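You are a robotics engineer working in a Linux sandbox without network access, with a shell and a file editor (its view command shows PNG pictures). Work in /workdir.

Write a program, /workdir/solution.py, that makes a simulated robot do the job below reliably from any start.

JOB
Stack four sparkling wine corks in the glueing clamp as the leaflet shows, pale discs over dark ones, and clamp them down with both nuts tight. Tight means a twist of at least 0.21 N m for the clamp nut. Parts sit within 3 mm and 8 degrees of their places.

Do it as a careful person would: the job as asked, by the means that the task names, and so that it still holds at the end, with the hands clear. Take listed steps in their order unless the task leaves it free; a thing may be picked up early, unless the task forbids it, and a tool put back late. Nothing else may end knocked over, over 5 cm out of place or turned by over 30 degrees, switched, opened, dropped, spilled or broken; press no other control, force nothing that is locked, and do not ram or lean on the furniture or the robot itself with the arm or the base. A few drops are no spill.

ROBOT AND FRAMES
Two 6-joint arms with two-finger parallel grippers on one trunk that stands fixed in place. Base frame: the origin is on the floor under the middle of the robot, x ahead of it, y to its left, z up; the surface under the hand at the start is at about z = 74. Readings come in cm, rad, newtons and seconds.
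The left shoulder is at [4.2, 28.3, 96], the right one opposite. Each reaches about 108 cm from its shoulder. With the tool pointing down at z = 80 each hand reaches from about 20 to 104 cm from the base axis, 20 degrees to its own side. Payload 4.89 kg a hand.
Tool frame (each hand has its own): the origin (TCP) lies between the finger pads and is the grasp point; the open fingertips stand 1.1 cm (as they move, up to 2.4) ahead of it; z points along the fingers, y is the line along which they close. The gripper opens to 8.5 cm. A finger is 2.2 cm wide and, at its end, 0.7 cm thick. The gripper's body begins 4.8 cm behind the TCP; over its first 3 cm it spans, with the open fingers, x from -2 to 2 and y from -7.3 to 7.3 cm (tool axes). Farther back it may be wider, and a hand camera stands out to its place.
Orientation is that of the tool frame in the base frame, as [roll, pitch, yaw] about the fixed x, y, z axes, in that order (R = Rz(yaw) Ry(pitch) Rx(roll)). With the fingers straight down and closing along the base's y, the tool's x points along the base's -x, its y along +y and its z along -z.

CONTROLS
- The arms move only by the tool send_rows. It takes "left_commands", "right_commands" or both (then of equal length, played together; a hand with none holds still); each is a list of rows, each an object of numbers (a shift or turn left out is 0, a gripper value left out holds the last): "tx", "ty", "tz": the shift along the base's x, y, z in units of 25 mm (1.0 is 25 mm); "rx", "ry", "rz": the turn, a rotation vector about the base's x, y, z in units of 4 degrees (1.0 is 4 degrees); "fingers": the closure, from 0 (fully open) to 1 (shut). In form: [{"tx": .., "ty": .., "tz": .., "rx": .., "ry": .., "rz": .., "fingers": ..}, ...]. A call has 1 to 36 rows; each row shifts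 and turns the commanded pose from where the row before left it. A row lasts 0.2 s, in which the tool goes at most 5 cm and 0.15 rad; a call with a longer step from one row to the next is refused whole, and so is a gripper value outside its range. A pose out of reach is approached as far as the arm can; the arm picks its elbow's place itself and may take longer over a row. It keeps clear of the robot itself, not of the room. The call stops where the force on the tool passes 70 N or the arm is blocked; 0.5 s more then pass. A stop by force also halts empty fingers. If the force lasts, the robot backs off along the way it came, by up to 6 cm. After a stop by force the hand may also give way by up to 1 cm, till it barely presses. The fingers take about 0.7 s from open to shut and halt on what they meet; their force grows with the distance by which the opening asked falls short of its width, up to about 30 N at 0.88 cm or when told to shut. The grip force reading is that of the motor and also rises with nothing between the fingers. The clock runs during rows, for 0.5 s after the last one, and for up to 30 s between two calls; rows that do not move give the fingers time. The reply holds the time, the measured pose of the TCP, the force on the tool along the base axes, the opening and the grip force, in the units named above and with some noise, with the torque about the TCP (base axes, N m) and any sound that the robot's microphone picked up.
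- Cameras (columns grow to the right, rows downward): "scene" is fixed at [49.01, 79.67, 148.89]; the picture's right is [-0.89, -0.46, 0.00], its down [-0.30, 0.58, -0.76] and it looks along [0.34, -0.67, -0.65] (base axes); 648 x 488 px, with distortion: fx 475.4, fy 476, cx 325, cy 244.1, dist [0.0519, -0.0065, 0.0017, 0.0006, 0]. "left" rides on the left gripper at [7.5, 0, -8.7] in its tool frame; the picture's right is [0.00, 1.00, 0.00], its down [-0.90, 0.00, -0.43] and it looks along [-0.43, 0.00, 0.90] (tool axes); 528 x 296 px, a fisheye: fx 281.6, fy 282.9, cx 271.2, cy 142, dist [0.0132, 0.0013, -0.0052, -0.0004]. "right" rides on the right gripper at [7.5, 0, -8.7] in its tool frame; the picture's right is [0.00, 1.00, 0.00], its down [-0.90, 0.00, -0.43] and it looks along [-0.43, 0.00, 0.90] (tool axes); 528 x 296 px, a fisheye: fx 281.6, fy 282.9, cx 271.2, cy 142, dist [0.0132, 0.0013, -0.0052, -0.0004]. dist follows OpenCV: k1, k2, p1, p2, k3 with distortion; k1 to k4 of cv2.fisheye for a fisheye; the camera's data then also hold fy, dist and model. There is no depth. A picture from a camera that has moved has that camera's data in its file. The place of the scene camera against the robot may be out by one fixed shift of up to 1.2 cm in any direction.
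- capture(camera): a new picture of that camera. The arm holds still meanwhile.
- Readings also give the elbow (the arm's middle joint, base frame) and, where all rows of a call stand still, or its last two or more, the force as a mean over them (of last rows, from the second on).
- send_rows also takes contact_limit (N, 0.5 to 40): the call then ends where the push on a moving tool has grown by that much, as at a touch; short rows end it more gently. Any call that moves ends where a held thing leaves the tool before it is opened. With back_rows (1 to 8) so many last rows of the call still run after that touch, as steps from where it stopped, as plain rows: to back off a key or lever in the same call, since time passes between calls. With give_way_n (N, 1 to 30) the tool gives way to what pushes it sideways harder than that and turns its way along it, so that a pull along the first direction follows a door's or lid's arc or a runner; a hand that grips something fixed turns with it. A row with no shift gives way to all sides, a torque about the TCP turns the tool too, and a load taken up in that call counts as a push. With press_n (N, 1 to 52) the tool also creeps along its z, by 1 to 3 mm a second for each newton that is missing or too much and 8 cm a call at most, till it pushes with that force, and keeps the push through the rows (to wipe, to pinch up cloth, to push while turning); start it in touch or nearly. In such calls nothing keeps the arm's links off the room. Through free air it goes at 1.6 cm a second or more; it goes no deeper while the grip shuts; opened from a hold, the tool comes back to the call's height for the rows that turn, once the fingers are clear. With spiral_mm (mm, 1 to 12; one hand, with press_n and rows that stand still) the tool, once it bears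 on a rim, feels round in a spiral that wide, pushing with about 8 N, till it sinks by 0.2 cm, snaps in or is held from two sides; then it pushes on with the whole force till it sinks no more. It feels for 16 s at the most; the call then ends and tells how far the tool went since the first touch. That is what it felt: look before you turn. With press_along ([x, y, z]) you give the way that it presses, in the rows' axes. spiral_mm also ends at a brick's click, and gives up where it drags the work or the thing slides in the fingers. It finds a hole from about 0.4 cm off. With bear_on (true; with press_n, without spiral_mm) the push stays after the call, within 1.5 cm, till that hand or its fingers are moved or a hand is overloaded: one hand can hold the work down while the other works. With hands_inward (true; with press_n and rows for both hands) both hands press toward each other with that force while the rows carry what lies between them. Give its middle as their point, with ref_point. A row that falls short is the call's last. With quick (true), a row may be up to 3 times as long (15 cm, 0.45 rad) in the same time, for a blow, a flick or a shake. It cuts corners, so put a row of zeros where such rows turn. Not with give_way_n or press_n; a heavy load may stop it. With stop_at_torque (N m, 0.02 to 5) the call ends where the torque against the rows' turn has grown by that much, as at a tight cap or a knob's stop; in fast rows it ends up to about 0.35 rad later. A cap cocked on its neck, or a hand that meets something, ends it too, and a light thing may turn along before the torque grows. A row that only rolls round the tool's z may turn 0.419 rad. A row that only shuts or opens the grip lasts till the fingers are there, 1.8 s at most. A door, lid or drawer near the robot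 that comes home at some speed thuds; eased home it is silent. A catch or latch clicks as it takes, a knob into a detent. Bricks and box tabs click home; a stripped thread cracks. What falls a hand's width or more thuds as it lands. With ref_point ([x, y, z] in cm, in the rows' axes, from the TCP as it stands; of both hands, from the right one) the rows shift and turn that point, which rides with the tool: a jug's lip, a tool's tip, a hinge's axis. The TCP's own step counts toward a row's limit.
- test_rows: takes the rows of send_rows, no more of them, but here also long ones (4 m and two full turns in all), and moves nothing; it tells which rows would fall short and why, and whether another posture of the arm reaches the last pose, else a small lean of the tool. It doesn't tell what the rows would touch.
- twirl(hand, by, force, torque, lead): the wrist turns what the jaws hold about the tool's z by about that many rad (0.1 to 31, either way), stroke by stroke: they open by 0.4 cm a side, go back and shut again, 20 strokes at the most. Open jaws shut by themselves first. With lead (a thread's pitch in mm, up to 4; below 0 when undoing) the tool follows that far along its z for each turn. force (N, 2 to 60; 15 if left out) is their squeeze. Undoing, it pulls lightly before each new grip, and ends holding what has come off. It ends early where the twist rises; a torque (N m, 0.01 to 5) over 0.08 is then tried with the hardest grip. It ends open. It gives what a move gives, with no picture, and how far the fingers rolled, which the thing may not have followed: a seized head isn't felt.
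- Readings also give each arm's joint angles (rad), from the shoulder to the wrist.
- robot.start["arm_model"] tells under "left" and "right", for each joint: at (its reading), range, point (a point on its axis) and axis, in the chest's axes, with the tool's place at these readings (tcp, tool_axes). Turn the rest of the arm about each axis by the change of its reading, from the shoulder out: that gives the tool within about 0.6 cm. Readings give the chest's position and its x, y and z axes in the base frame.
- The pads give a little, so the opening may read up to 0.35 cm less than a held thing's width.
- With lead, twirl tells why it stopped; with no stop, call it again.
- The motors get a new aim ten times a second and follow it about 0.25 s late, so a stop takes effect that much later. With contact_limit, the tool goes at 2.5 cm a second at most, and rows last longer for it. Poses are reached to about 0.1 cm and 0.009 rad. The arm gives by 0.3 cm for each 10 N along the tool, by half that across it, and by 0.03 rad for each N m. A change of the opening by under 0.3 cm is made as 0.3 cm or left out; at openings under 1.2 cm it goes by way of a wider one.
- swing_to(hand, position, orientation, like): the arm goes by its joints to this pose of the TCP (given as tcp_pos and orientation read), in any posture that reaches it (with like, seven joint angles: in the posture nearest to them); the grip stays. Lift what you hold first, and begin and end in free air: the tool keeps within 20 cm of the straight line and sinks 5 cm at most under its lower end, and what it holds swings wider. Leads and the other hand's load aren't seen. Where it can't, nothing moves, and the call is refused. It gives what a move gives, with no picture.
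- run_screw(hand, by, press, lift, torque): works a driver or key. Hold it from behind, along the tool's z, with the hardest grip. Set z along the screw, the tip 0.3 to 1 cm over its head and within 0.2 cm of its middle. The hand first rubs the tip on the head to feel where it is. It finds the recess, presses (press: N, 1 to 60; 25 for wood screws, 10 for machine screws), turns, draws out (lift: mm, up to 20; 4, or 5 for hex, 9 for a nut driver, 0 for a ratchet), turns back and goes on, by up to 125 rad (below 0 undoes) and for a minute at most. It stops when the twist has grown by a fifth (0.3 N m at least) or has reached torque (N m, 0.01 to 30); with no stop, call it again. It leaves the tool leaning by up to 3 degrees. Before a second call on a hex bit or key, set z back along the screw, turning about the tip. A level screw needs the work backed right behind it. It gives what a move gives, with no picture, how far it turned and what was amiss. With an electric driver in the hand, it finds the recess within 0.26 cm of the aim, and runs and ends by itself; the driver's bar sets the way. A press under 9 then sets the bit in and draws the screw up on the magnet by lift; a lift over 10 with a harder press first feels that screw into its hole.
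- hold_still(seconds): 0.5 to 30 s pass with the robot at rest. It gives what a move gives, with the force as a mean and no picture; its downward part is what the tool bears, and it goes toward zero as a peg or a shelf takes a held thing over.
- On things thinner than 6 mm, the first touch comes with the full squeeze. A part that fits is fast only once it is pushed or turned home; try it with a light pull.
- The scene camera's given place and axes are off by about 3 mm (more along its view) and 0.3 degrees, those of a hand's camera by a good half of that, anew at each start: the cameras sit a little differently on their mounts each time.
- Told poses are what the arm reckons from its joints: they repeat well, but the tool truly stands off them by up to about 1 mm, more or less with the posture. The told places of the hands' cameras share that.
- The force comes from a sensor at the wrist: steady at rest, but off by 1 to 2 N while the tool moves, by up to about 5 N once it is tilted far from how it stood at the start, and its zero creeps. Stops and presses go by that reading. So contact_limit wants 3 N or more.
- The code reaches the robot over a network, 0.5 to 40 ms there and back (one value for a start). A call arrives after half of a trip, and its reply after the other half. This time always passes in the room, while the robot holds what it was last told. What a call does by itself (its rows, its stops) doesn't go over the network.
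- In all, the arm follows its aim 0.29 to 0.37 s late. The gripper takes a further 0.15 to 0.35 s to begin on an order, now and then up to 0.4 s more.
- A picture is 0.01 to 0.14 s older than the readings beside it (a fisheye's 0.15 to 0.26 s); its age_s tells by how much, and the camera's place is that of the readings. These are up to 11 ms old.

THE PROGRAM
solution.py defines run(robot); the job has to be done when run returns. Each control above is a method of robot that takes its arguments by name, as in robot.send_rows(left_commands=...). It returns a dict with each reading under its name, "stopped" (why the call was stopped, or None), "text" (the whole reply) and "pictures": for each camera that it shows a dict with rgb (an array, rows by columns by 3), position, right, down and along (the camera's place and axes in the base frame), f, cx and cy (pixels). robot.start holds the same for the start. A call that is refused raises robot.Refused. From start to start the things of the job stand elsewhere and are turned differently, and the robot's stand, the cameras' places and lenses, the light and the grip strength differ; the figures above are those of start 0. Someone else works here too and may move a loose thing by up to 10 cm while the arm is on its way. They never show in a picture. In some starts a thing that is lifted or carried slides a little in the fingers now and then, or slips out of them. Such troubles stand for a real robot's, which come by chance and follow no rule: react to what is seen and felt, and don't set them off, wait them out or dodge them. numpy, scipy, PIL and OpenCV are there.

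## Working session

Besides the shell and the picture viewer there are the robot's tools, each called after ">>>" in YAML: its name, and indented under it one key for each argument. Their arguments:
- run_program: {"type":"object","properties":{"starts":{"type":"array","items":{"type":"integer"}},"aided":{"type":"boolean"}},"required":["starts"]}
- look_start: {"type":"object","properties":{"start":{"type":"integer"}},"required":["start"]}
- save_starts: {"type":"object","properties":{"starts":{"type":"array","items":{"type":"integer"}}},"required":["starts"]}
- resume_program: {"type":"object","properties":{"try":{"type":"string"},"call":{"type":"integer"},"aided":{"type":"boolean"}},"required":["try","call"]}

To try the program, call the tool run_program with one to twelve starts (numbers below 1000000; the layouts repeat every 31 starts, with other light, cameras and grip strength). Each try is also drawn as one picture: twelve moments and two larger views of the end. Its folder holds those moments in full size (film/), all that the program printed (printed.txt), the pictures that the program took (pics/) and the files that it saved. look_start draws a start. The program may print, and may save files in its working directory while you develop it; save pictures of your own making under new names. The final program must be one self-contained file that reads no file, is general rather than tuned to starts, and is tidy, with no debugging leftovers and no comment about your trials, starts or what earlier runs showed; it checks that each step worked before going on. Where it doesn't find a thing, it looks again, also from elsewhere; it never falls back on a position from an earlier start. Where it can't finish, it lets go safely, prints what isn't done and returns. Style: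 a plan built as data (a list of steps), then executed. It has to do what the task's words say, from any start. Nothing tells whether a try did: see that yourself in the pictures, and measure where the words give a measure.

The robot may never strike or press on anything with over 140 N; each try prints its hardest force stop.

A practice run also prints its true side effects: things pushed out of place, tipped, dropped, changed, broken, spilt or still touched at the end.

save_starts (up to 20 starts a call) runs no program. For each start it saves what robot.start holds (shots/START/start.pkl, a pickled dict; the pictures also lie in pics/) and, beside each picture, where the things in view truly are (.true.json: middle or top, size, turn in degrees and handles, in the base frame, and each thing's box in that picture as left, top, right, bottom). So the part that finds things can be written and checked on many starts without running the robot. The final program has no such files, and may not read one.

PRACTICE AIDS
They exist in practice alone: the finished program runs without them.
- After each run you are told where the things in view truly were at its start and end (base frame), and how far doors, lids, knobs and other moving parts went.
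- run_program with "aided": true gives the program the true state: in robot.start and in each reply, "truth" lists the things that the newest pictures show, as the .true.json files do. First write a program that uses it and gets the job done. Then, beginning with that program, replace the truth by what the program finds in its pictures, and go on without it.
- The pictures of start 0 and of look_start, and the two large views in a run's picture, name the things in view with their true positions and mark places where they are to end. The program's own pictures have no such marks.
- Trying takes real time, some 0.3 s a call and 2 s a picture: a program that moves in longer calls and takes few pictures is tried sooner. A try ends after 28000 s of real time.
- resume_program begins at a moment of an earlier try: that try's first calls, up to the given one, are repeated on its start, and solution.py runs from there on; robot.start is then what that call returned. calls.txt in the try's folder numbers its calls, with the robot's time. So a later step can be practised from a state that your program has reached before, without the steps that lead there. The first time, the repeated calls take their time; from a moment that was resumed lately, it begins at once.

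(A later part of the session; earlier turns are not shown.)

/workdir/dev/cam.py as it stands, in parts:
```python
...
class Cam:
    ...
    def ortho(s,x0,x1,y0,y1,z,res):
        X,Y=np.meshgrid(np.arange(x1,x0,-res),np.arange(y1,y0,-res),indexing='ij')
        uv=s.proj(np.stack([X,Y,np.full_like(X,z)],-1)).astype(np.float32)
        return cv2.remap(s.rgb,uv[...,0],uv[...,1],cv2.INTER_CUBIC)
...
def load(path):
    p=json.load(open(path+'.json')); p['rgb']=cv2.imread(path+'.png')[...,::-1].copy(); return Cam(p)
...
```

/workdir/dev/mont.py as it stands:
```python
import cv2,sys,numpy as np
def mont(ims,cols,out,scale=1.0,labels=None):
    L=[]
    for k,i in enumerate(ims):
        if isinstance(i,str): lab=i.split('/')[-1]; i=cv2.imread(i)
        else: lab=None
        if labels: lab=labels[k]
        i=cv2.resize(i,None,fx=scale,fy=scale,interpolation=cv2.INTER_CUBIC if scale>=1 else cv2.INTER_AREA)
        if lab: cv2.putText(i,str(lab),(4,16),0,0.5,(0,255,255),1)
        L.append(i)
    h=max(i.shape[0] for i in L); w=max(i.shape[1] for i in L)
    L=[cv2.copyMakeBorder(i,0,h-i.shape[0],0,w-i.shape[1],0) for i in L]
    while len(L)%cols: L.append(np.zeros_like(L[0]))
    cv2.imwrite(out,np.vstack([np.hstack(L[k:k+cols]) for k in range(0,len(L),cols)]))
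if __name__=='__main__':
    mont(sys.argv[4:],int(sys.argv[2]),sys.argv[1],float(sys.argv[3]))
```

>>> run_program:
  starts: [0,1,2,3,4,5,6,7,8,9,10,11]
  aided: true

```text
start 0: the program ran to its end; ended at 13 s after 14 calls; force stops 0; side effects: none; picture: runs/006_start0/film.png
truly, at the start (base frame, cm): clamp base middle [77.8, 15.3, 79.5], turned 89.0 degrees; cork body middle [84.0, 43.1, 76.2], turned -91.0 degrees; dark cork disc middle [75.9, -13.7, 76.1], turned -75.0 degrees; pale cork disc middle [69.8, -15.3, 76.1], turned -75.0 degrees; press pad middle [93.6, -15.2, 75.2], turned 124.0 degrees; cork body middle [84.2, 50.3, 76.2], turned -91.0 degrees; dark cork disc middle [77.4, -19.1, 76.1], turned -75.0 degrees; pale cork disc middle [71.2, -20.7, 76.1], turned -75.0 degrees; press pad middle [78.5, -43.7, 75.2], turned -112.0 degrees; cork body middle [77.2, 43.3, 76.2], turned -91.0 degrees; dark cork disc middle [78.8, -24.5, 76.1], turned -75.0 degrees; pale cork disc middle [72.6, -26.2, 76.1], turned -75.0 degrees; press pad middle [90.5, 8.1, 75.2], turned 135.0 degrees; cork body middle [77.4, 50.5, 76.2], turned -91.0 degrees; dark cork disc middle [80.2, -29.9, 76.1], turned -75.0 degrees; pale cork disc middle [74.0, -31.6, 76.1], turned -75.0 degrees
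truly, at the end (base frame, cm): clamp base middle [77.8, 15.3, 79.5], turned 89.0 degrees; cork body middle [84.0, 43.1, 76.2], turned -91.0 degrees; dark cork disc middle [75.9, -13.7, 76.1], turned -75.0 degrees; pale cork disc middle [69.8, -15.3, 76.1], turned -75.0 degrees; press pad middle [93.6, -15.2, 75.2], turned 124.0 degrees; cork body middle [84.2, 50.3, 76.2], turned -91.0 degrees; dark cork disc middle [77.4, -19.1, 76.1], turned -75.0 degrees; pale cork disc middle [71.2, -20.7, 76.1], turned -75.0 degrees; press pad middle [78.5, -43.7, 75.2], turned -112.0 degrees; cork body middle [77.2, 43.3, 76.2], turned -91.0 degrees; dark cork disc middle [78.8, -24.5, 76.1], turned -75.0 degrees; pale cork disc middle [72.6, -26.2, 76.1], turned -75.0 degrees; press pad middle [90.5, 8.1, 75.2], turned 135.0 degrees; cork body middle [77.4, 50.5, 76.2], turned -91.0 degrees; dark cork disc middle [80.2, -29.9, 76.1], turned -75.0 degrees; pale cork disc middle [74.0, -31.6, 76.1], turned -75.0 degrees

start 1: the program ran to its end; ended at 15 s after 14 calls; force stops 0; side effects: none; picture: runs/006_start1/film.png
truly, at the start (base frame, cm): clamp base middle [77.4, 7.1, 79.5], turned -95.0 degrees; cork body middle [80.4, 31.5, 76.2], turned -104.0 degrees; dark cork disc middle [83.6, -13.8, 76.1], turned -66.0 degrees; pale cork disc middle [77.8, -16.3, 76.1], turned -66.0 degrees; press pad middle [89.6, 9.7, 75.2], turned -113.0 degrees; cork body middle [82.1, 38.5, 76.2], turned -104.0 degrees; dark cork disc middle [85.9, -18.9, 76.1], turned -66.0 degrees; pale cork disc middle [80.0, -21.5, 76.1], turned -66.0 degrees; press pad middle [64.9, -20.2, 75.2], turned -158.0 degrees; cork body middle [73.7, 33.1, 76.2], turned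 -104.0 degrees; dark cork disc middle [88.1, -24.1, 76.1], turned -66.0 degrees; pale cork disc middle [82.2, -26.6, 76.1], turned -66.0 degrees; press pad middle [86.4, -2.2, 75.2], turned 107.0 degrees; cork body middle [75.5, 40.1, 76.2], turned -104.0 degrees; dark cork disc middle [90.3, -29.2, 76.1], turned -66.0 degrees; pale cork disc middle [84.5, -31.7, 76.1], turned -66.0 degrees
truly, at the end (base frame, cm): clamp base middle [77.4, 7.1, 79.5], turned -95.0 degrees; cork body middle [80.4, 31.5, 76.2], turned -104.0 degrees; dark cork disc middle [83.6, -13.8, 76.1], turned -66.0 degrees; pale cork disc middle [77.8, -16.3, 76.1], turned -66.0 degrees; press pad middle [89.6, 9.7, 75.2], turned -113.0 degrees; cork body middle [82.1, 38.5, 76.2], turned -104.0 degrees; dark cork disc middle [85.9, -18.9, 76.1], turned -66.0 degrees; pale cork disc middle [80.0, -21.5, 76.1], turned -66.0 degrees; press pad middle [64.9, -20.2, 75.2], turned -158.0 degrees; cork body middle [73.7, 33.1, 76.2], turned -104.0 degrees; dark cork disc middle [88.1, -24.1, 76.1], turned -66.0 degrees; pale cork disc middle [82.2, -26.6, 76.1], turned -66.0 degrees; press pad middle [86.4, -2.2, 75.2], turned 107.0 degrees; cork body middle [75.5, 40.1, 76.2], turned -104.0 degrees; dark cork disc middle [90.3, -29.2, 76.1], turned -66.0 degrees; pale cork disc middle [84.5, -31.7, 76.1], turned -66.0 degrees

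start 2: the program ran to its end; ended at 13 s after 14 calls; force stops 0; side effects: none; picture: runs/006_start2/film.png
truly, at the start (base frame, cm): clamp base middle [95.6, 12.4, 79.5], turned 101.0 degrees; cork body middle [91.6, 45.1, 76.2], turned -72.0 degrees; dark cork disc middle [80.1, -15.8, 76.1], turned -105.0 degrees; pale cork disc middle [73.9, -14.2, 76.1], turned -105.0 degrees; press pad middle [93.2, -7.2, 75.2], turned -35.0 degrees; cork body middle [89.3, 51.9, 76.2], turned -72.0 degrees; dark cork disc middle [78.7, -21.3, 76.1], turned -105.0 degrees; pale cork disc middle [72.5, -19.6, 76.1], turned -105.0 degrees; press pad middle [89.8, -28.4, 75.2], turned -34.0 degrees; cork body middle [85.1, 42.9, 76.2], turned -72.0 degrees; dark cork disc middle [77.3, -26.7, 76.1], turned -105.0 degrees; pale cork disc middle [71.1, -25.1, 76.1], turned -105.0 degrees; press pad middle [89.1, -23.0, 75.2], turned -12.0 degrees; cork body middle [82.9, 49.8, 76.2], turned -72.0 degrees; dark cork disc middle [75.9, -32.1, 76.1], turned -105.0 degrees; pale cork disc middle [69.7, -30.5, 76.1], turned -105.0 degrees
truly, at the end (base frame, cm): clamp base middle [95.6, 12.4, 79.5], turned 101.0 degrees; cork body middle [91.6, 45.1, 76.2], turned -72.0 degrees; dark cork disc middle [80.1, -15.8, 76.1], turned -105.0 degrees; pale cork disc middle [73.9, -14.2, 76.1], turned -105.0 degrees; press pad middle [93.2, -7.2, 75.2], turned -35.0 degrees; cork body middle [89.3, 51.9, 76.2], turned -72.0 degrees; dark cork disc middle [78.7, -21.3, 76.1], turned -105.0 degrees; pale cork disc middle [72.5, -19.6, 76.1], turned -105.0 degrees; press pad middle [89.8, -28.4, 75.2], turned -34.0 degrees; cork body middle [85.1, 42.9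, 76.2], turned -72.0 degrees; dark cork disc middle [77.3, -26.7, 76.1], turned -105.0 degrees; pale cork disc middle [71.1, -25.1, 76.1], turned -105.0 degrees; press pad middle [89.1, -23.0, 75.2], turned -12.0 degrees; cork body middle [82.9, 49.8, 76.2], turned -72.0 degrees; dark cork disc middle [75.9, -32.1, 76.1], turned -105.0 degrees; pale cork disc middle [69.7, -30.5, 76.1], turned -105.0 degrees

start 3: the program ran to its end; ended at 15 s after 14 calls; force stops 0; side effects: none; picture: runs/006_start3/film.png
truly, at the start (base frame, cm): clamp base middle [79.7, 9.4, 79.5], turned -81.0 degrees; cork body middle [76.8, 41.8, 76.2], turned -84.0 degrees; dark cork disc middle [78.2, -16.3, 76.1], turned -91.0 degrees; pale cork disc middle [71.8, -16.1, 76.1], turned -91.0 degrees; press pad middle [95.1, -10.5, 75.2], turned 137.0 degrees; cork body middle [76.1, 49.0, 76.2], turned -84.0 degrees; dark cork disc middle [78.0, -21.8, 76.1], turned -91.0 degrees; pale cork disc middle [71.6, -21.7, 76.1], turned -91.0 degrees; press pad middle [89.5, -2.1, 75.2], turned 98.0 degrees; cork body middle [70.1, 41.2, 76.2], turned -84.0 degrees; dark cork disc middle [77.9, -27.4, 76.1], turned -91.0 degrees; pale cork disc middle [71.5, -27.3, 76.1], turned -91.0 degrees; press pad middle [85.8, -18.6, 75.2], turned -171.0 degrees; cork body middle [69.4, 48.3, 76.2], turned -84.0 degrees; dark cork disc middle [77.7, -33.0, 76.1], turned -91.0 degrees; pale cork disc middle [71.3, -32.9, 76.1], turned -91.0 degrees
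truly, at the end (base frame, cm): clamp base middle [79.7, 9.4, 79.5], turned -81.0 degrees; cork body middle [76.8, 41.8, 76.2], turned -84.0 degrees; dark cork disc middle [78.2, -16.3, 76.1], turned -91.0 degrees; pale cork disc middle [71.8, -16.1, 76.1], turned -91.0 degrees; press pad middle [95.1, -10.5, 75.2], turned 137.0 degrees; cork body middle [76.1, 49.0, 76.2], turned -84.0 degrees; dark cork disc middle [78.0, -21.8, 76.1], turned -91.0 degrees; pale cork disc middle [71.6, -21.7, 76.1], turned -91.0 degrees; press pad middle [89.5, -2.1, 75.2], turned 98.0 degrees; cork body middle [70.1, 41.2, 76.2], turned -84.0 degrees; dark cork disc middle [77.9, -27.4, 76.1], turned -91.0 degrees; pale cork disc middle [71.5, -27.3, 76.1], turned -91.0 degrees; press pad middle [85.8, -18.6, 75.2], turned -171.0 degrees; cork body middle [69.4, 48.3, 76.2], turned -84.0 degrees; dark cork disc middle [77.7, -33.0, 76.1], turned -91.0 degrees; pale cork disc middle [71.3, -32.9, 76.1], turned -91.0 degrees

start 4: the program ran to its end; ended at 16 s after 14 calls; force stops 0; side effects: none; picture: runs/006_start4/film.png
truly, at the start (base frame, cm): clamp base middle [81.8, 6.5, 79.5], turned -86.0 degrees; cork body middle [82.8, 41.7, 76.2], turned -102.0 degrees; dark cork disc middle [74.4, -14.9, 76.1], turned -77.0 degrees; pale cork disc middle [68.2, -16.3, 76.1], turned -77.0 degrees; press pad middle [86.1, -30.9, 75.2], turned 78.0 degrees; cork body middle [84.3, 48.7, 76.2], turned -102.0 degrees; dark cork disc middle [75.6, -20.4, 76.1], turned -77.0 degrees; pale cork disc middle [69.4, -21.8, 76.1], turned -77.0 degrees; press pad middle [98.8, -2.2, 75.2], turned 7.0 degrees; cork body middle [76.2, 43.0, 76.2], turned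 -102.0 degrees; dark cork disc middle [76.8, -25.9, 76.1], turned -77.0 degrees; pale cork disc middle [70.6, -27.2, 76.1], turned -77.0 degrees; press pad middle [94.6, 8.2, 75.2], turned 13.0 degrees; cork body middle [77.6, 50.1, 76.2], turned -102.0 degrees; dark cork disc middle [78.0, -31.3, 76.1], turned -77.0 degrees; pale cork disc middle [71.8, -32.7, 76.1], turned -77.0 degrees
truly, at the end (base frame, cm): clamp base middle [81.8, 6.5, 79.5], turned -86.0 degrees; cork body middle [82.8, 41.7, 76.2], turned -102.0 degrees; dark cork disc middle [74.4, -14.9, 76.1], turned -77.0 degrees; pale cork disc middle [68.2, -16.3, 76.1], turned -77.0 degrees; press pad middle [86.1, -30.9, 75.2], turned 78.0 degrees; cork body middle [84.3, 48.7, 76.2], turned -102.0 degrees; dark cork disc middle [75.6, -20.4, 76.1], turned -77.0 degrees; pale cork disc middle [69.4, -21.8, 76.1], turned -77.0 degrees; press pad middle [98.8, -2.2, 75.2], turned 7.0 degrees; cork body middle [76.2, 43.0, 76.2], turned -102.0 degrees; dark cork disc middle [76.8, -25.9, 76.1], turned -77.0 degrees; pale cork disc middle [70.6, -27.2, 76.1], turned -77.0 degrees; press pad middle [94.6, 8.2, 75.2], turned 13.0 degrees; cork body middle [77.6, 50.1, 76.2], turned -102.0 degrees; dark cork disc middle [78.0, -31.3, 76.1], turned -77.0 degrees; pale cork disc middle [71.8, -32.7, 76.1], turned -77.0 degrees

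start 5: the program ran to its end; ended at 13 s after 14 calls; force stops 0; side effects: none; picture: runs/006_start5/film.png
truly, at the start (base frame, cm): clamp base middle [81.9, 12.0, 79.5], turned 78.0 degrees; cork body middle [85.5, 42.4, 76.2], turned -108.0 degrees; dark cork disc middle [88.4, -10.2, 76.1], turned -87.0 degrees; pale cork disc middle [82.0, -10.5, 76.1], turned -87.0 degrees; press pad middle [69.7, -20.4, 75.2], turned 107.0 degrees; cork body middle [87.8, 49.2, 76.2], turned -108.0 degrees; dark cork disc middle [88.6, -15.8, 76.1], turned -87.0 degrees; pale cork disc middle [82.3, -16.1, 76.1], turned -87.0 degrees; press pad middle [92.7, 8.7, 75.2], turned -146.0 degrees; cork body middle [79.0, 44.5, 76.2], turned -108.0 degrees; dark cork disc middle [88.9, -21.4, 76.1], turned -87.0 degrees; pale cork disc middle [82.5, -21.7, 76.1], turned -87.0 degrees; press pad middle [99.5, -15.6, 75.2], turned 177.0 degrees; cork body middle [81.3, 51.4, 76.2], turned -108.0 degrees; dark cork disc middle [89.2, -27.0, 76.1], turned -87.0 degrees; pale cork disc middle [82.8, -27.3, 76.1], turned -87.0 degrees
truly, at the end (base frame, cm): clamp base middle [81.9, 12.0, 79.5], turned 78.0 degrees; cork body middle [85.5, 42.4, 76.2], turned -108.0 degrees; dark cork disc middle [88.4, -10.2, 76.1], turned -87.0 degrees; pale cork disc middle [82.0, -10.5, 76.1], turned -87.0 degrees; press pad middle [69.7, -20.4, 75.2], turned 107.0 degrees; cork body middle [87.8, 49.2, 76.2], turned -108.0 degrees; dark cork disc middle [88.6, -15.8, 76.1], turned -87.0 degrees; pale cork disc middle [82.3, -16.1, 76.1], turned -87.0 degrees; press pad middle [92.7, 8.7, 75.2], turned -146.0 degrees; cork body middle [79.0, 44.5, 76.2],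 turned -108.0 degrees; dark cork disc middle [88.9, -21.4, 76.1], turned -87.0 degrees; pale cork disc middle [82.5, -21.7, 76.1], turned -87.0 degrees; press pad middle [99.5, -15.6, 75.2], turned 177.0 degrees; cork body middle [81.3, 51.4, 76.2], turned -108.0 degrees; dark cork disc middle [89.2, -27.0, 76.1], turned -87.0 degrees; pale cork disc middle [82.8, -27.3, 76.1], turned -87.0 degrees

start 6: the program ran to its end; ended at 14 s after 14 calls; force stops 0; side effects: none; picture: runs/006_start6/film.png
truly, at the start (base frame, cm): clamp base middle [82.9, 7.6, 79.5], turned -95.0 degrees; cork body middle [77.8, 31.8, 76.2], turned -80.0 degrees; dark cork disc middle [75.9, -14.8, 76.1], turned -72.0 degrees; pale cork disc middle [69.8, -16.7, 76.1], turned -72.0 degrees; press pad middle [96.0, 3.6, 75.2], turned -67.0 degrees; cork body middle [76.6, 38.9, 76.2], turned -80.0 degrees; dark cork disc middle [77.6, -20.1, 76.1], turned -72.0 degrees; pale cork disc middle [71.5, -22.1, 76.1], turned -72.0 degrees; press pad middle [98.4, -12.3, 75.2], turned 14.0 degrees; cork body middle [71.1, 30.7, 76.2], turned -80.0 degrees; dark cork disc middle [79.3, -25.4, 76.1], turned -72.0 degrees; pale cork disc middle [73.2, -27.4, 76.1], turned -72.0 degrees; press pad middle [88.6, -18.4, 75.2], turned -41.0 degrees; cork body middle [69.9, 37.8, 76.2], turned -80.0 degrees; dark cork disc middle [81.0, -30.8, 76.1], turned -72.0 degrees; pale cork disc middle [74.9, -32.7, 76.1], turned -72.0 degrees
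truly, at the end (base frame, cm): clamp base middle [82.9, 7.6, 79.5], turned -95.0 degrees; cork body middle [77.8, 31.8, 76.2], turned -80.0 degrees; dark cork disc middle [75.9, -14.8, 76.1], turned -72.0 degrees; pale cork disc middle [69.8, -16.7, 76.1], turned -72.0 degrees; press pad middle [96.0, 3.6, 75.2], turned -67.0 degrees; cork body middle [76.6, 38.9, 76.2], turned -80.0 degrees; dark cork disc middle [77.6, -20.1, 76.1], turned -72.0 degrees; pale cork disc middle [71.5, -22.1, 76.1], turned -72.0 degrees; press pad middle [98.4, -12.3, 75.2], turned 14.0 degrees; cork body middle [71.1, 30.7, 76.2], turned -80.0 degrees; dark cork disc middle [79.3, -25.4, 76.1], turned -72.0 degrees; pale cork disc middle [73.2, -27.4, 76.1], turned -72.0 degrees; press pad middle [88.6, -18.4, 75.2], turned -41.0 degrees; cork body middle [69.9, 37.8, 76.2], turned -80.0 degrees; dark cork disc middle [81.0, -30.8, 76.1], turned -72.0 degrees; pale cork disc middle [74.9, -32.7, 76.1], turned -72.0 degrees

start 7: the program ran to its end; ended at 13 s after 14 calls; force stops 0; side effects: none; picture: runs/006_start7/film.png
truly, at the start (base frame, cm): clamp base middle [90.6, 15.9, 79.5], turned 83.0 degrees; cork body middle [75.8, 42.1, 76.2], turned -97.0 degrees; dark cork disc middle [88.8, -7.8, 76.1], turned -96.0 degrees; pale cork disc middle [82.5, -7.2, 76.1], turned -96.0 degrees; press pad middle [66.4, -21.0, 75.2], turned 63.0 degrees; cork body middle [76.6, 49.3, 76.2], turned -97.0 degrees; dark cork disc middle [88.3, -13.4, 76.1], turned -96.0 degrees; pale cork disc middle [81.9, -12.8, 76.1], turned -96.0 degrees; press pad middle [95.8, -11.1, 75.2], turned 26.0 degrees; cork body middle [69.0, 43.0, 76.2], turned -97.0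 degrees; dark cork disc middle [87.8, -19.0, 76.1], turned -96.0 degrees; pale cork disc middle [81.4, -18.3, 76.1], turned -96.0 degrees; press pad middle [83.7, -33.4, 75.2], turned -117.0 degrees; cork body middle [69.9, 50.1, 76.2], turned -97.0 degrees; dark cork disc middle [87.2, -24.5, 76.1], turned -96.0 degrees; pale cork disc middle [80.8, -23.9, 76.1], turned -96.0 degrees
truly, at the end (base frame, cm): clamp base middle [90.6, 15.9, 79.5], turned 83.0 degrees; cork body middle [75.8, 42.1, 76.2], turned -97.0 degrees; dark cork disc middle [88.8, -7.8, 76.1], turned -96.0 degrees; pale cork disc middle [82.5, -7.2, 76.1], turned -96.0 degrees; press pad middle [66.4, -21.0, 75.2], turned 63.0 degrees; cork body middle [76.6, 49.3, 76.2], turned -97.0 degrees; dark cork disc middle [88.3, -13.4, 76.1], turned -96.0 degrees; pale cork disc middle [81.9, -12.8, 76.1], turned -96.0 degrees; press pad middle [95.8, -11.1, 75.2], turned 26.0 degrees; cork body middle [69.0, 43.0, 76.2], turned -97.0 degrees; dark cork disc middle [87.8, -19.0, 76.1], turned -96.0 degrees; pale cork disc middle [81.4, -18.3, 76.1], turned -96.0 degrees; press pad middle [83.7, -33.4, 75.2], turned -117.0 degrees; cork body middle [69.9, 50.1, 76.2], turned -97.0 degrees; dark cork disc middle [87.2, -24.5, 76.1], turned -96.0 degrees; pale cork disc middle [80.8, -23.9, 76.1], turned -96.0 degrees

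start 8: the program ran to its end; ended at 16 s after 14 calls; force stops 0; side effects: none; picture: runs/006_start8/film.png
truly, at the start (base frame, cm): clamp base middle [82.3, 11.1, 79.5], turned -90.0 degrees; cork body middle [83.8, 45.1, 76.2], turned -66.0 degrees; dark cork disc middle [76.1, -11.4, 76.1], turned -83.0 degrees; pale cork disc middle [69.7, -12.1, 76.1], turned -83.0 degrees; press pad middle [92.5, 12.1, 75.2], turned -135.0 degrees; cork body middle [80.8, 51.6, 76.2], turned -66.0 degrees; dark cork disc middle [76.8, -16.9, 76.1], turned -83.0 degrees; pale cork disc middle [70.4, -17.7, 76.1], turned -83.0 degrees; press pad middle [69.2, 7.6, 75.2], turned 3.0 degrees; cork body middle [77.6, 42.3, 76.2], turned -66.0 degrees; dark cork disc middle [77.5, -22.5, 76.1], turned -83.0 degrees; pale cork disc middle [71.1, -23.3, 76.1], turned -83.0 degrees; press pad middle [73.6, -41.9, 75.2], turned 171.0 degrees; cork body middle [74.6, 48.8, 76.2], turned -66.0 degrees; dark cork disc middle [78.1, -28.0, 76.1], turned -83.0 degrees; pale cork disc middle [71.8, -28.8, 76.1], turned -83.0 degrees
truly, at the end (base frame, cm): clamp base middle [82.3, 11.1, 79.5], turned -90.0 degrees; cork body middle [83.8, 45.1, 76.2], turned -66.0 degrees; dark cork disc middle [76.1, -11.4, 76.1], turned -83.0 degrees; pale cork disc middle [69.7, -12.1, 76.1], turned -83.0 degrees; press pad middle [92.5, 12.1, 75.2], turned -135.0 degrees; cork body middle [80.8, 51.6, 76.2], turned -66.0 degrees; dark cork disc middle [76.8, -16.9, 76.1], turned -83.0 degrees; pale cork disc middle [70.4, -17.7, 76.1], turned -83.0 degrees; press pad middle [69.2, 7.6, 75.2], turned 3.0 degrees; cork body middle [77.6, 42.3, 76.2], turned -66.0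 degrees; dark cork disc middle [77.5, -22.5, 76.1], turned -83.0 degrees; pale cork disc middle [71.1, -23.3, 76.1], turned -83.0 degrees; press pad middle [73.6, -41.9, 75.2], turned 171.0 degrees; cork body middle [74.6, 48.8, 76.2], turned -66.0 degrees; dark cork disc middle [78.1, -28.0, 76.1], turned -83.0 degrees; pale cork disc middle [71.8, -28.8, 76.1], turned -83.0 degrees

start 9: the program ran to its end; ended at 14 s after 14 calls; force stops 0; side effects: none; picture: runs/006_start9/film.png
truly, at the start (base frame, cm): clamp base middle [79.6, 7.2, 79.5], turned -177.0 degrees; cork body middle [86.1, 40.8, 76.2], turned -72.0 degrees; dark cork disc middle [81.6, -16.7, 76.1], turned -106.0 degrees; pale cork disc middle [75.5, -14.9, 76.1], turned -106.0 degrees; press pad middle [89.0, 16.3, 75.2], turned -66.0 degrees; cork body middle [83.8, 47.6, 76.2], turned -72.0 degrees; dark cork disc middle [80.0, -22.1, 76.1], turned -106.0 degrees; pale cork disc middle [73.9, -20.2, 76.1], turned -106.0 degrees; press pad middle [76.2, -2.9, 75.2], turned 175.0 degrees; cork body middle [79.6, 38.7, 76.2], turned -72.0 degrees; dark cork disc middle [78.4, -27.4, 76.1], turned -106.0 degrees; pale cork disc middle [72.3, -25.6, 76.1], turned -106.0 degrees; press pad middle [85.7, -43.8, 75.2], turned 175.0 degrees; cork body middle [77.4, 45.5, 76.2], turned -72.0 degrees; dark cork disc middle [76.9, -32.8, 76.1], turned -106.0 degrees; pale cork disc middle [70.7, -31.0, 76.1], turned -106.0 degrees
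truly, at the end (base frame, cm): clamp base middle [79.6, 7.2, 79.5], turned -177.0 degrees; cork body middle [86.1, 40.8, 76.2], turned -72.0 degrees; dark cork disc middle [81.6, -16.7, 76.1], turned -106.0 degrees; pale cork disc middle [75.5, -14.9, 76.1], turned -106.0 degrees; press pad middle [89.0, 16.3, 75.2], turned -66.0 degrees; cork body middle [83.8, 47.6, 76.2], turned -72.0 degrees; dark cork disc middle [80.0, -22.1, 76.1], turned -106.0 degrees; pale cork disc middle [73.9, -20.2, 76.1], turned -106.0 degrees; press pad middle [76.2, -2.9, 75.2], turned 175.0 degrees; cork body middle [79.6, 38.7, 76.2], turned -72.0 degrees; dark cork disc middle [78.4, -27.4, 76.1], turned -106.0 degrees; pale cork disc middle [72.3, -25.6, 76.1], turned -106.0 degrees; press pad middle [85.7, -43.8, 75.2], turned 175.0 degrees; cork body middle [77.4, 45.5, 76.2], turned -72.0 degrees; dark cork disc middle [76.9, -32.8, 76.1], turned -106.0 degrees; pale cork disc middle [70.7, -31.0, 76.1], turned -106.0 degrees

start 10: the program ran to its end; ended at 15 s after 14 calls; force stops 0; side effects: none; picture: runs/006_start10/film.png
truly, at the start (base frame, cm): clamp base middle [84.0, 8.3, 79.5], turned 132.0 degrees; cork body middle [78.4, 40.1, 76.2], turned -100.0 degrees; dark cork disc middle [80.1, -16.1, 76.1], turned -96.0 degrees; pale cork disc middle [73.8, -15.4, 76.1], turned -96.0 degrees; press pad middle [64.5, -25.8, 75.2], turned 157.0 degrees; cork body middle [79.6, 47.2, 76.2], turned -100.0 degrees; dark cork disc middle [79.6, -21.6, 76.1], turned -96.0 degrees; pale cork disc middle [73.2, -21.0, 76.1], turned -96.0 degrees; press pad middle [66.1, -6.7, 75.2], turned -175.0 degrees; cork body middle [71.6, 41.2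, 76.2], turned -100.0 degrees; dark cork disc middle [79.0, -27.2, 76.1], turned -96.0 degrees; pale cork disc middle [72.6, -26.6, 76.1], turned -96.0 degrees; press pad middle [95.5, -11.0, 75.2], turned -68.0 degrees; cork body middle [72.8, 48.3, 76.2], turned -100.0 degrees; dark cork disc middle [78.4, -32.8, 76.1], turned -96.0 degrees; pale cork disc middle [72.1, -32.1, 76.1], turned -96.0 degrees
truly, at the end (base frame, cm): clamp base middle [84.0, 8.3, 79.5], turned 132.0 degrees; cork body middle [78.4, 40.1, 76.2], turned -100.0 degrees; dark cork disc middle [80.1, -16.1, 76.1], turned -96.0 degrees; pale cork disc middle [73.8, -15.4, 76.1], turned -96.0 degrees; press pad middle [64.5, -25.8, 75.2], turned 157.0 degrees; cork body middle [79.6, 47.2, 76.2], turned -100.0 degrees; dark cork disc middle [79.6, -21.6, 76.1], turned -96.0 degrees; pale cork disc middle [73.2, -21.0, 76.1], turned -96.0 degrees; press pad middle [66.1, -6.7, 75.2], turned -175.0 degrees; cork body middle [71.6, 41.2, 76.2], turned -100.0 degrees; dark cork disc middle [79.0, -27.2, 76.1], turned -96.0 degrees; pale cork disc middle [72.6, -26.6, 76.1], turned -96.0 degrees; press pad middle [95.5, -11.0, 75.2], turned -68.0 degrees; cork body middle [72.8, 48.3, 76.2], turned -100.0 degrees; dark cork disc middle [78.4, -32.8, 76.1], turned -96.0 degrees; pale cork disc middle [72.1, -32.1, 76.1], turned -96.0 degrees

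start 11: the program ran to its end; ended at 17 s after 14 calls; force stops 0; side effects: none; picture: runs/006_start11/film.png
truly, at the start (base frame, cm): clamp base middle [81.8, 9.9, 79.5], turned -89.0 degrees; cork body middle [86.9, 39.7, 76.2], turned -86.0 degrees; dark cork disc middle [80.9, -12.8, 76.1], turned -104.0 degrees; pale cork disc middle [74.7, -11.3, 76.1], turned -104.0 degrees; press pad middle [100.4, 3.7, 75.2], turned 123.0 degrees; cork body middle [86.4, 46.9, 76.2], turned -86.0 degrees; dark cork disc middle [79.6, -18.3, 76.1], turned -104.0 degrees; pale cork disc middle [73.3, -16.7, 76.1], turned -104.0 degrees; press pad middle [94.6, -20.7, 75.2], turned 65.0 degrees; cork body middle [80.1, 39.3, 76.2], turned -86.0 degrees; dark cork disc middle [78.2, -23.7, 76.1], turned -104.0 degrees; pale cork disc middle [72.0, -22.2, 76.1], turned -104.0 degrees; press pad middle [99.9, 12.0, 75.2], turned -40.0 degrees; cork body middle [79.6, 46.5, 76.2], turned -86.0 degrees; dark cork disc middle [76.9, -29.1, 76.1], turned -104.0 degrees; pale cork disc middle [70.7, -27.6, 76.1], turned -104.0 degrees
truly, at the end (base frame, cm): clamp base middle [81.8, 9.9, 79.5], turned -89.0 degrees; cork body middle [86.9, 39.7, 76.2], turned -86.0 degrees; dark cork disc middle [80.9, -12.8, 76.1], turned -104.0 degrees; pale cork disc middle [74.7, -11.3, 76.1], turned -104.0 degrees; press pad middle [100.4, 3.7, 75.2], turned 123.0 degrees; cork body middle [86.4, 46.9, 76.2], turned -86.0 degrees; dark cork disc middle [79.6, -18.3, 76.1], turned -104.0 degrees; pale cork disc middle [73.3, -16.7, 76.1], turned -104.0 degrees; press pad middle [94.6, -20.7, 75.2], turned 65.0 degrees; cork body middle [80.1, 39.3, 76.2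], turned -86.0 degrees; dark cork disc middle [78.2, -23.7, 76.1], turned -104.0 degrees; pale cork disc middle [72.0, -22.2, 76.1], turned -104.0 degrees; press pad middle [99.9, 12.0, 75.2], turned -40.0 degrees; cork body middle [79.6, 46.5, 76.2], turned -86.0 degrees; dark cork disc middle [76.9, -29.1, 76.1], turned -104.0 degrees; pale cork disc middle [70.7, -27.6, 76.1], turned -104.0 degrees
```

```bash
ls /workdir/runs
```

```text
003_start0
004_start0
005_start0
006_start0
006_start1
006_start10
006_start11
006_start2
006_start3
006_start4
006_start5
006_start6
006_start7
006_start8
006_start9
```

```bash
cd /workdir
cat > tmp/t.py <<'EOF'
import sys; sys.path.insert(0,'dev')
from cam import *; from mont import mont
ims=[]
for i in [2,8]:
    S=pickle.load(open(f'runs/006_start{i}/shots.pkl','rb'))
    for s in S:
        c=Cam(s); y=c.p[1]; x=c.p[0]
        ims.append(c.ortho(x-4,x+41,y-36,y+36,74.6,0.115)[...,::-1].copy())
mont(ims,3,'tmp/a.png',1)
EOF
python3 tmp/t.py
```

```text
(no output)
```

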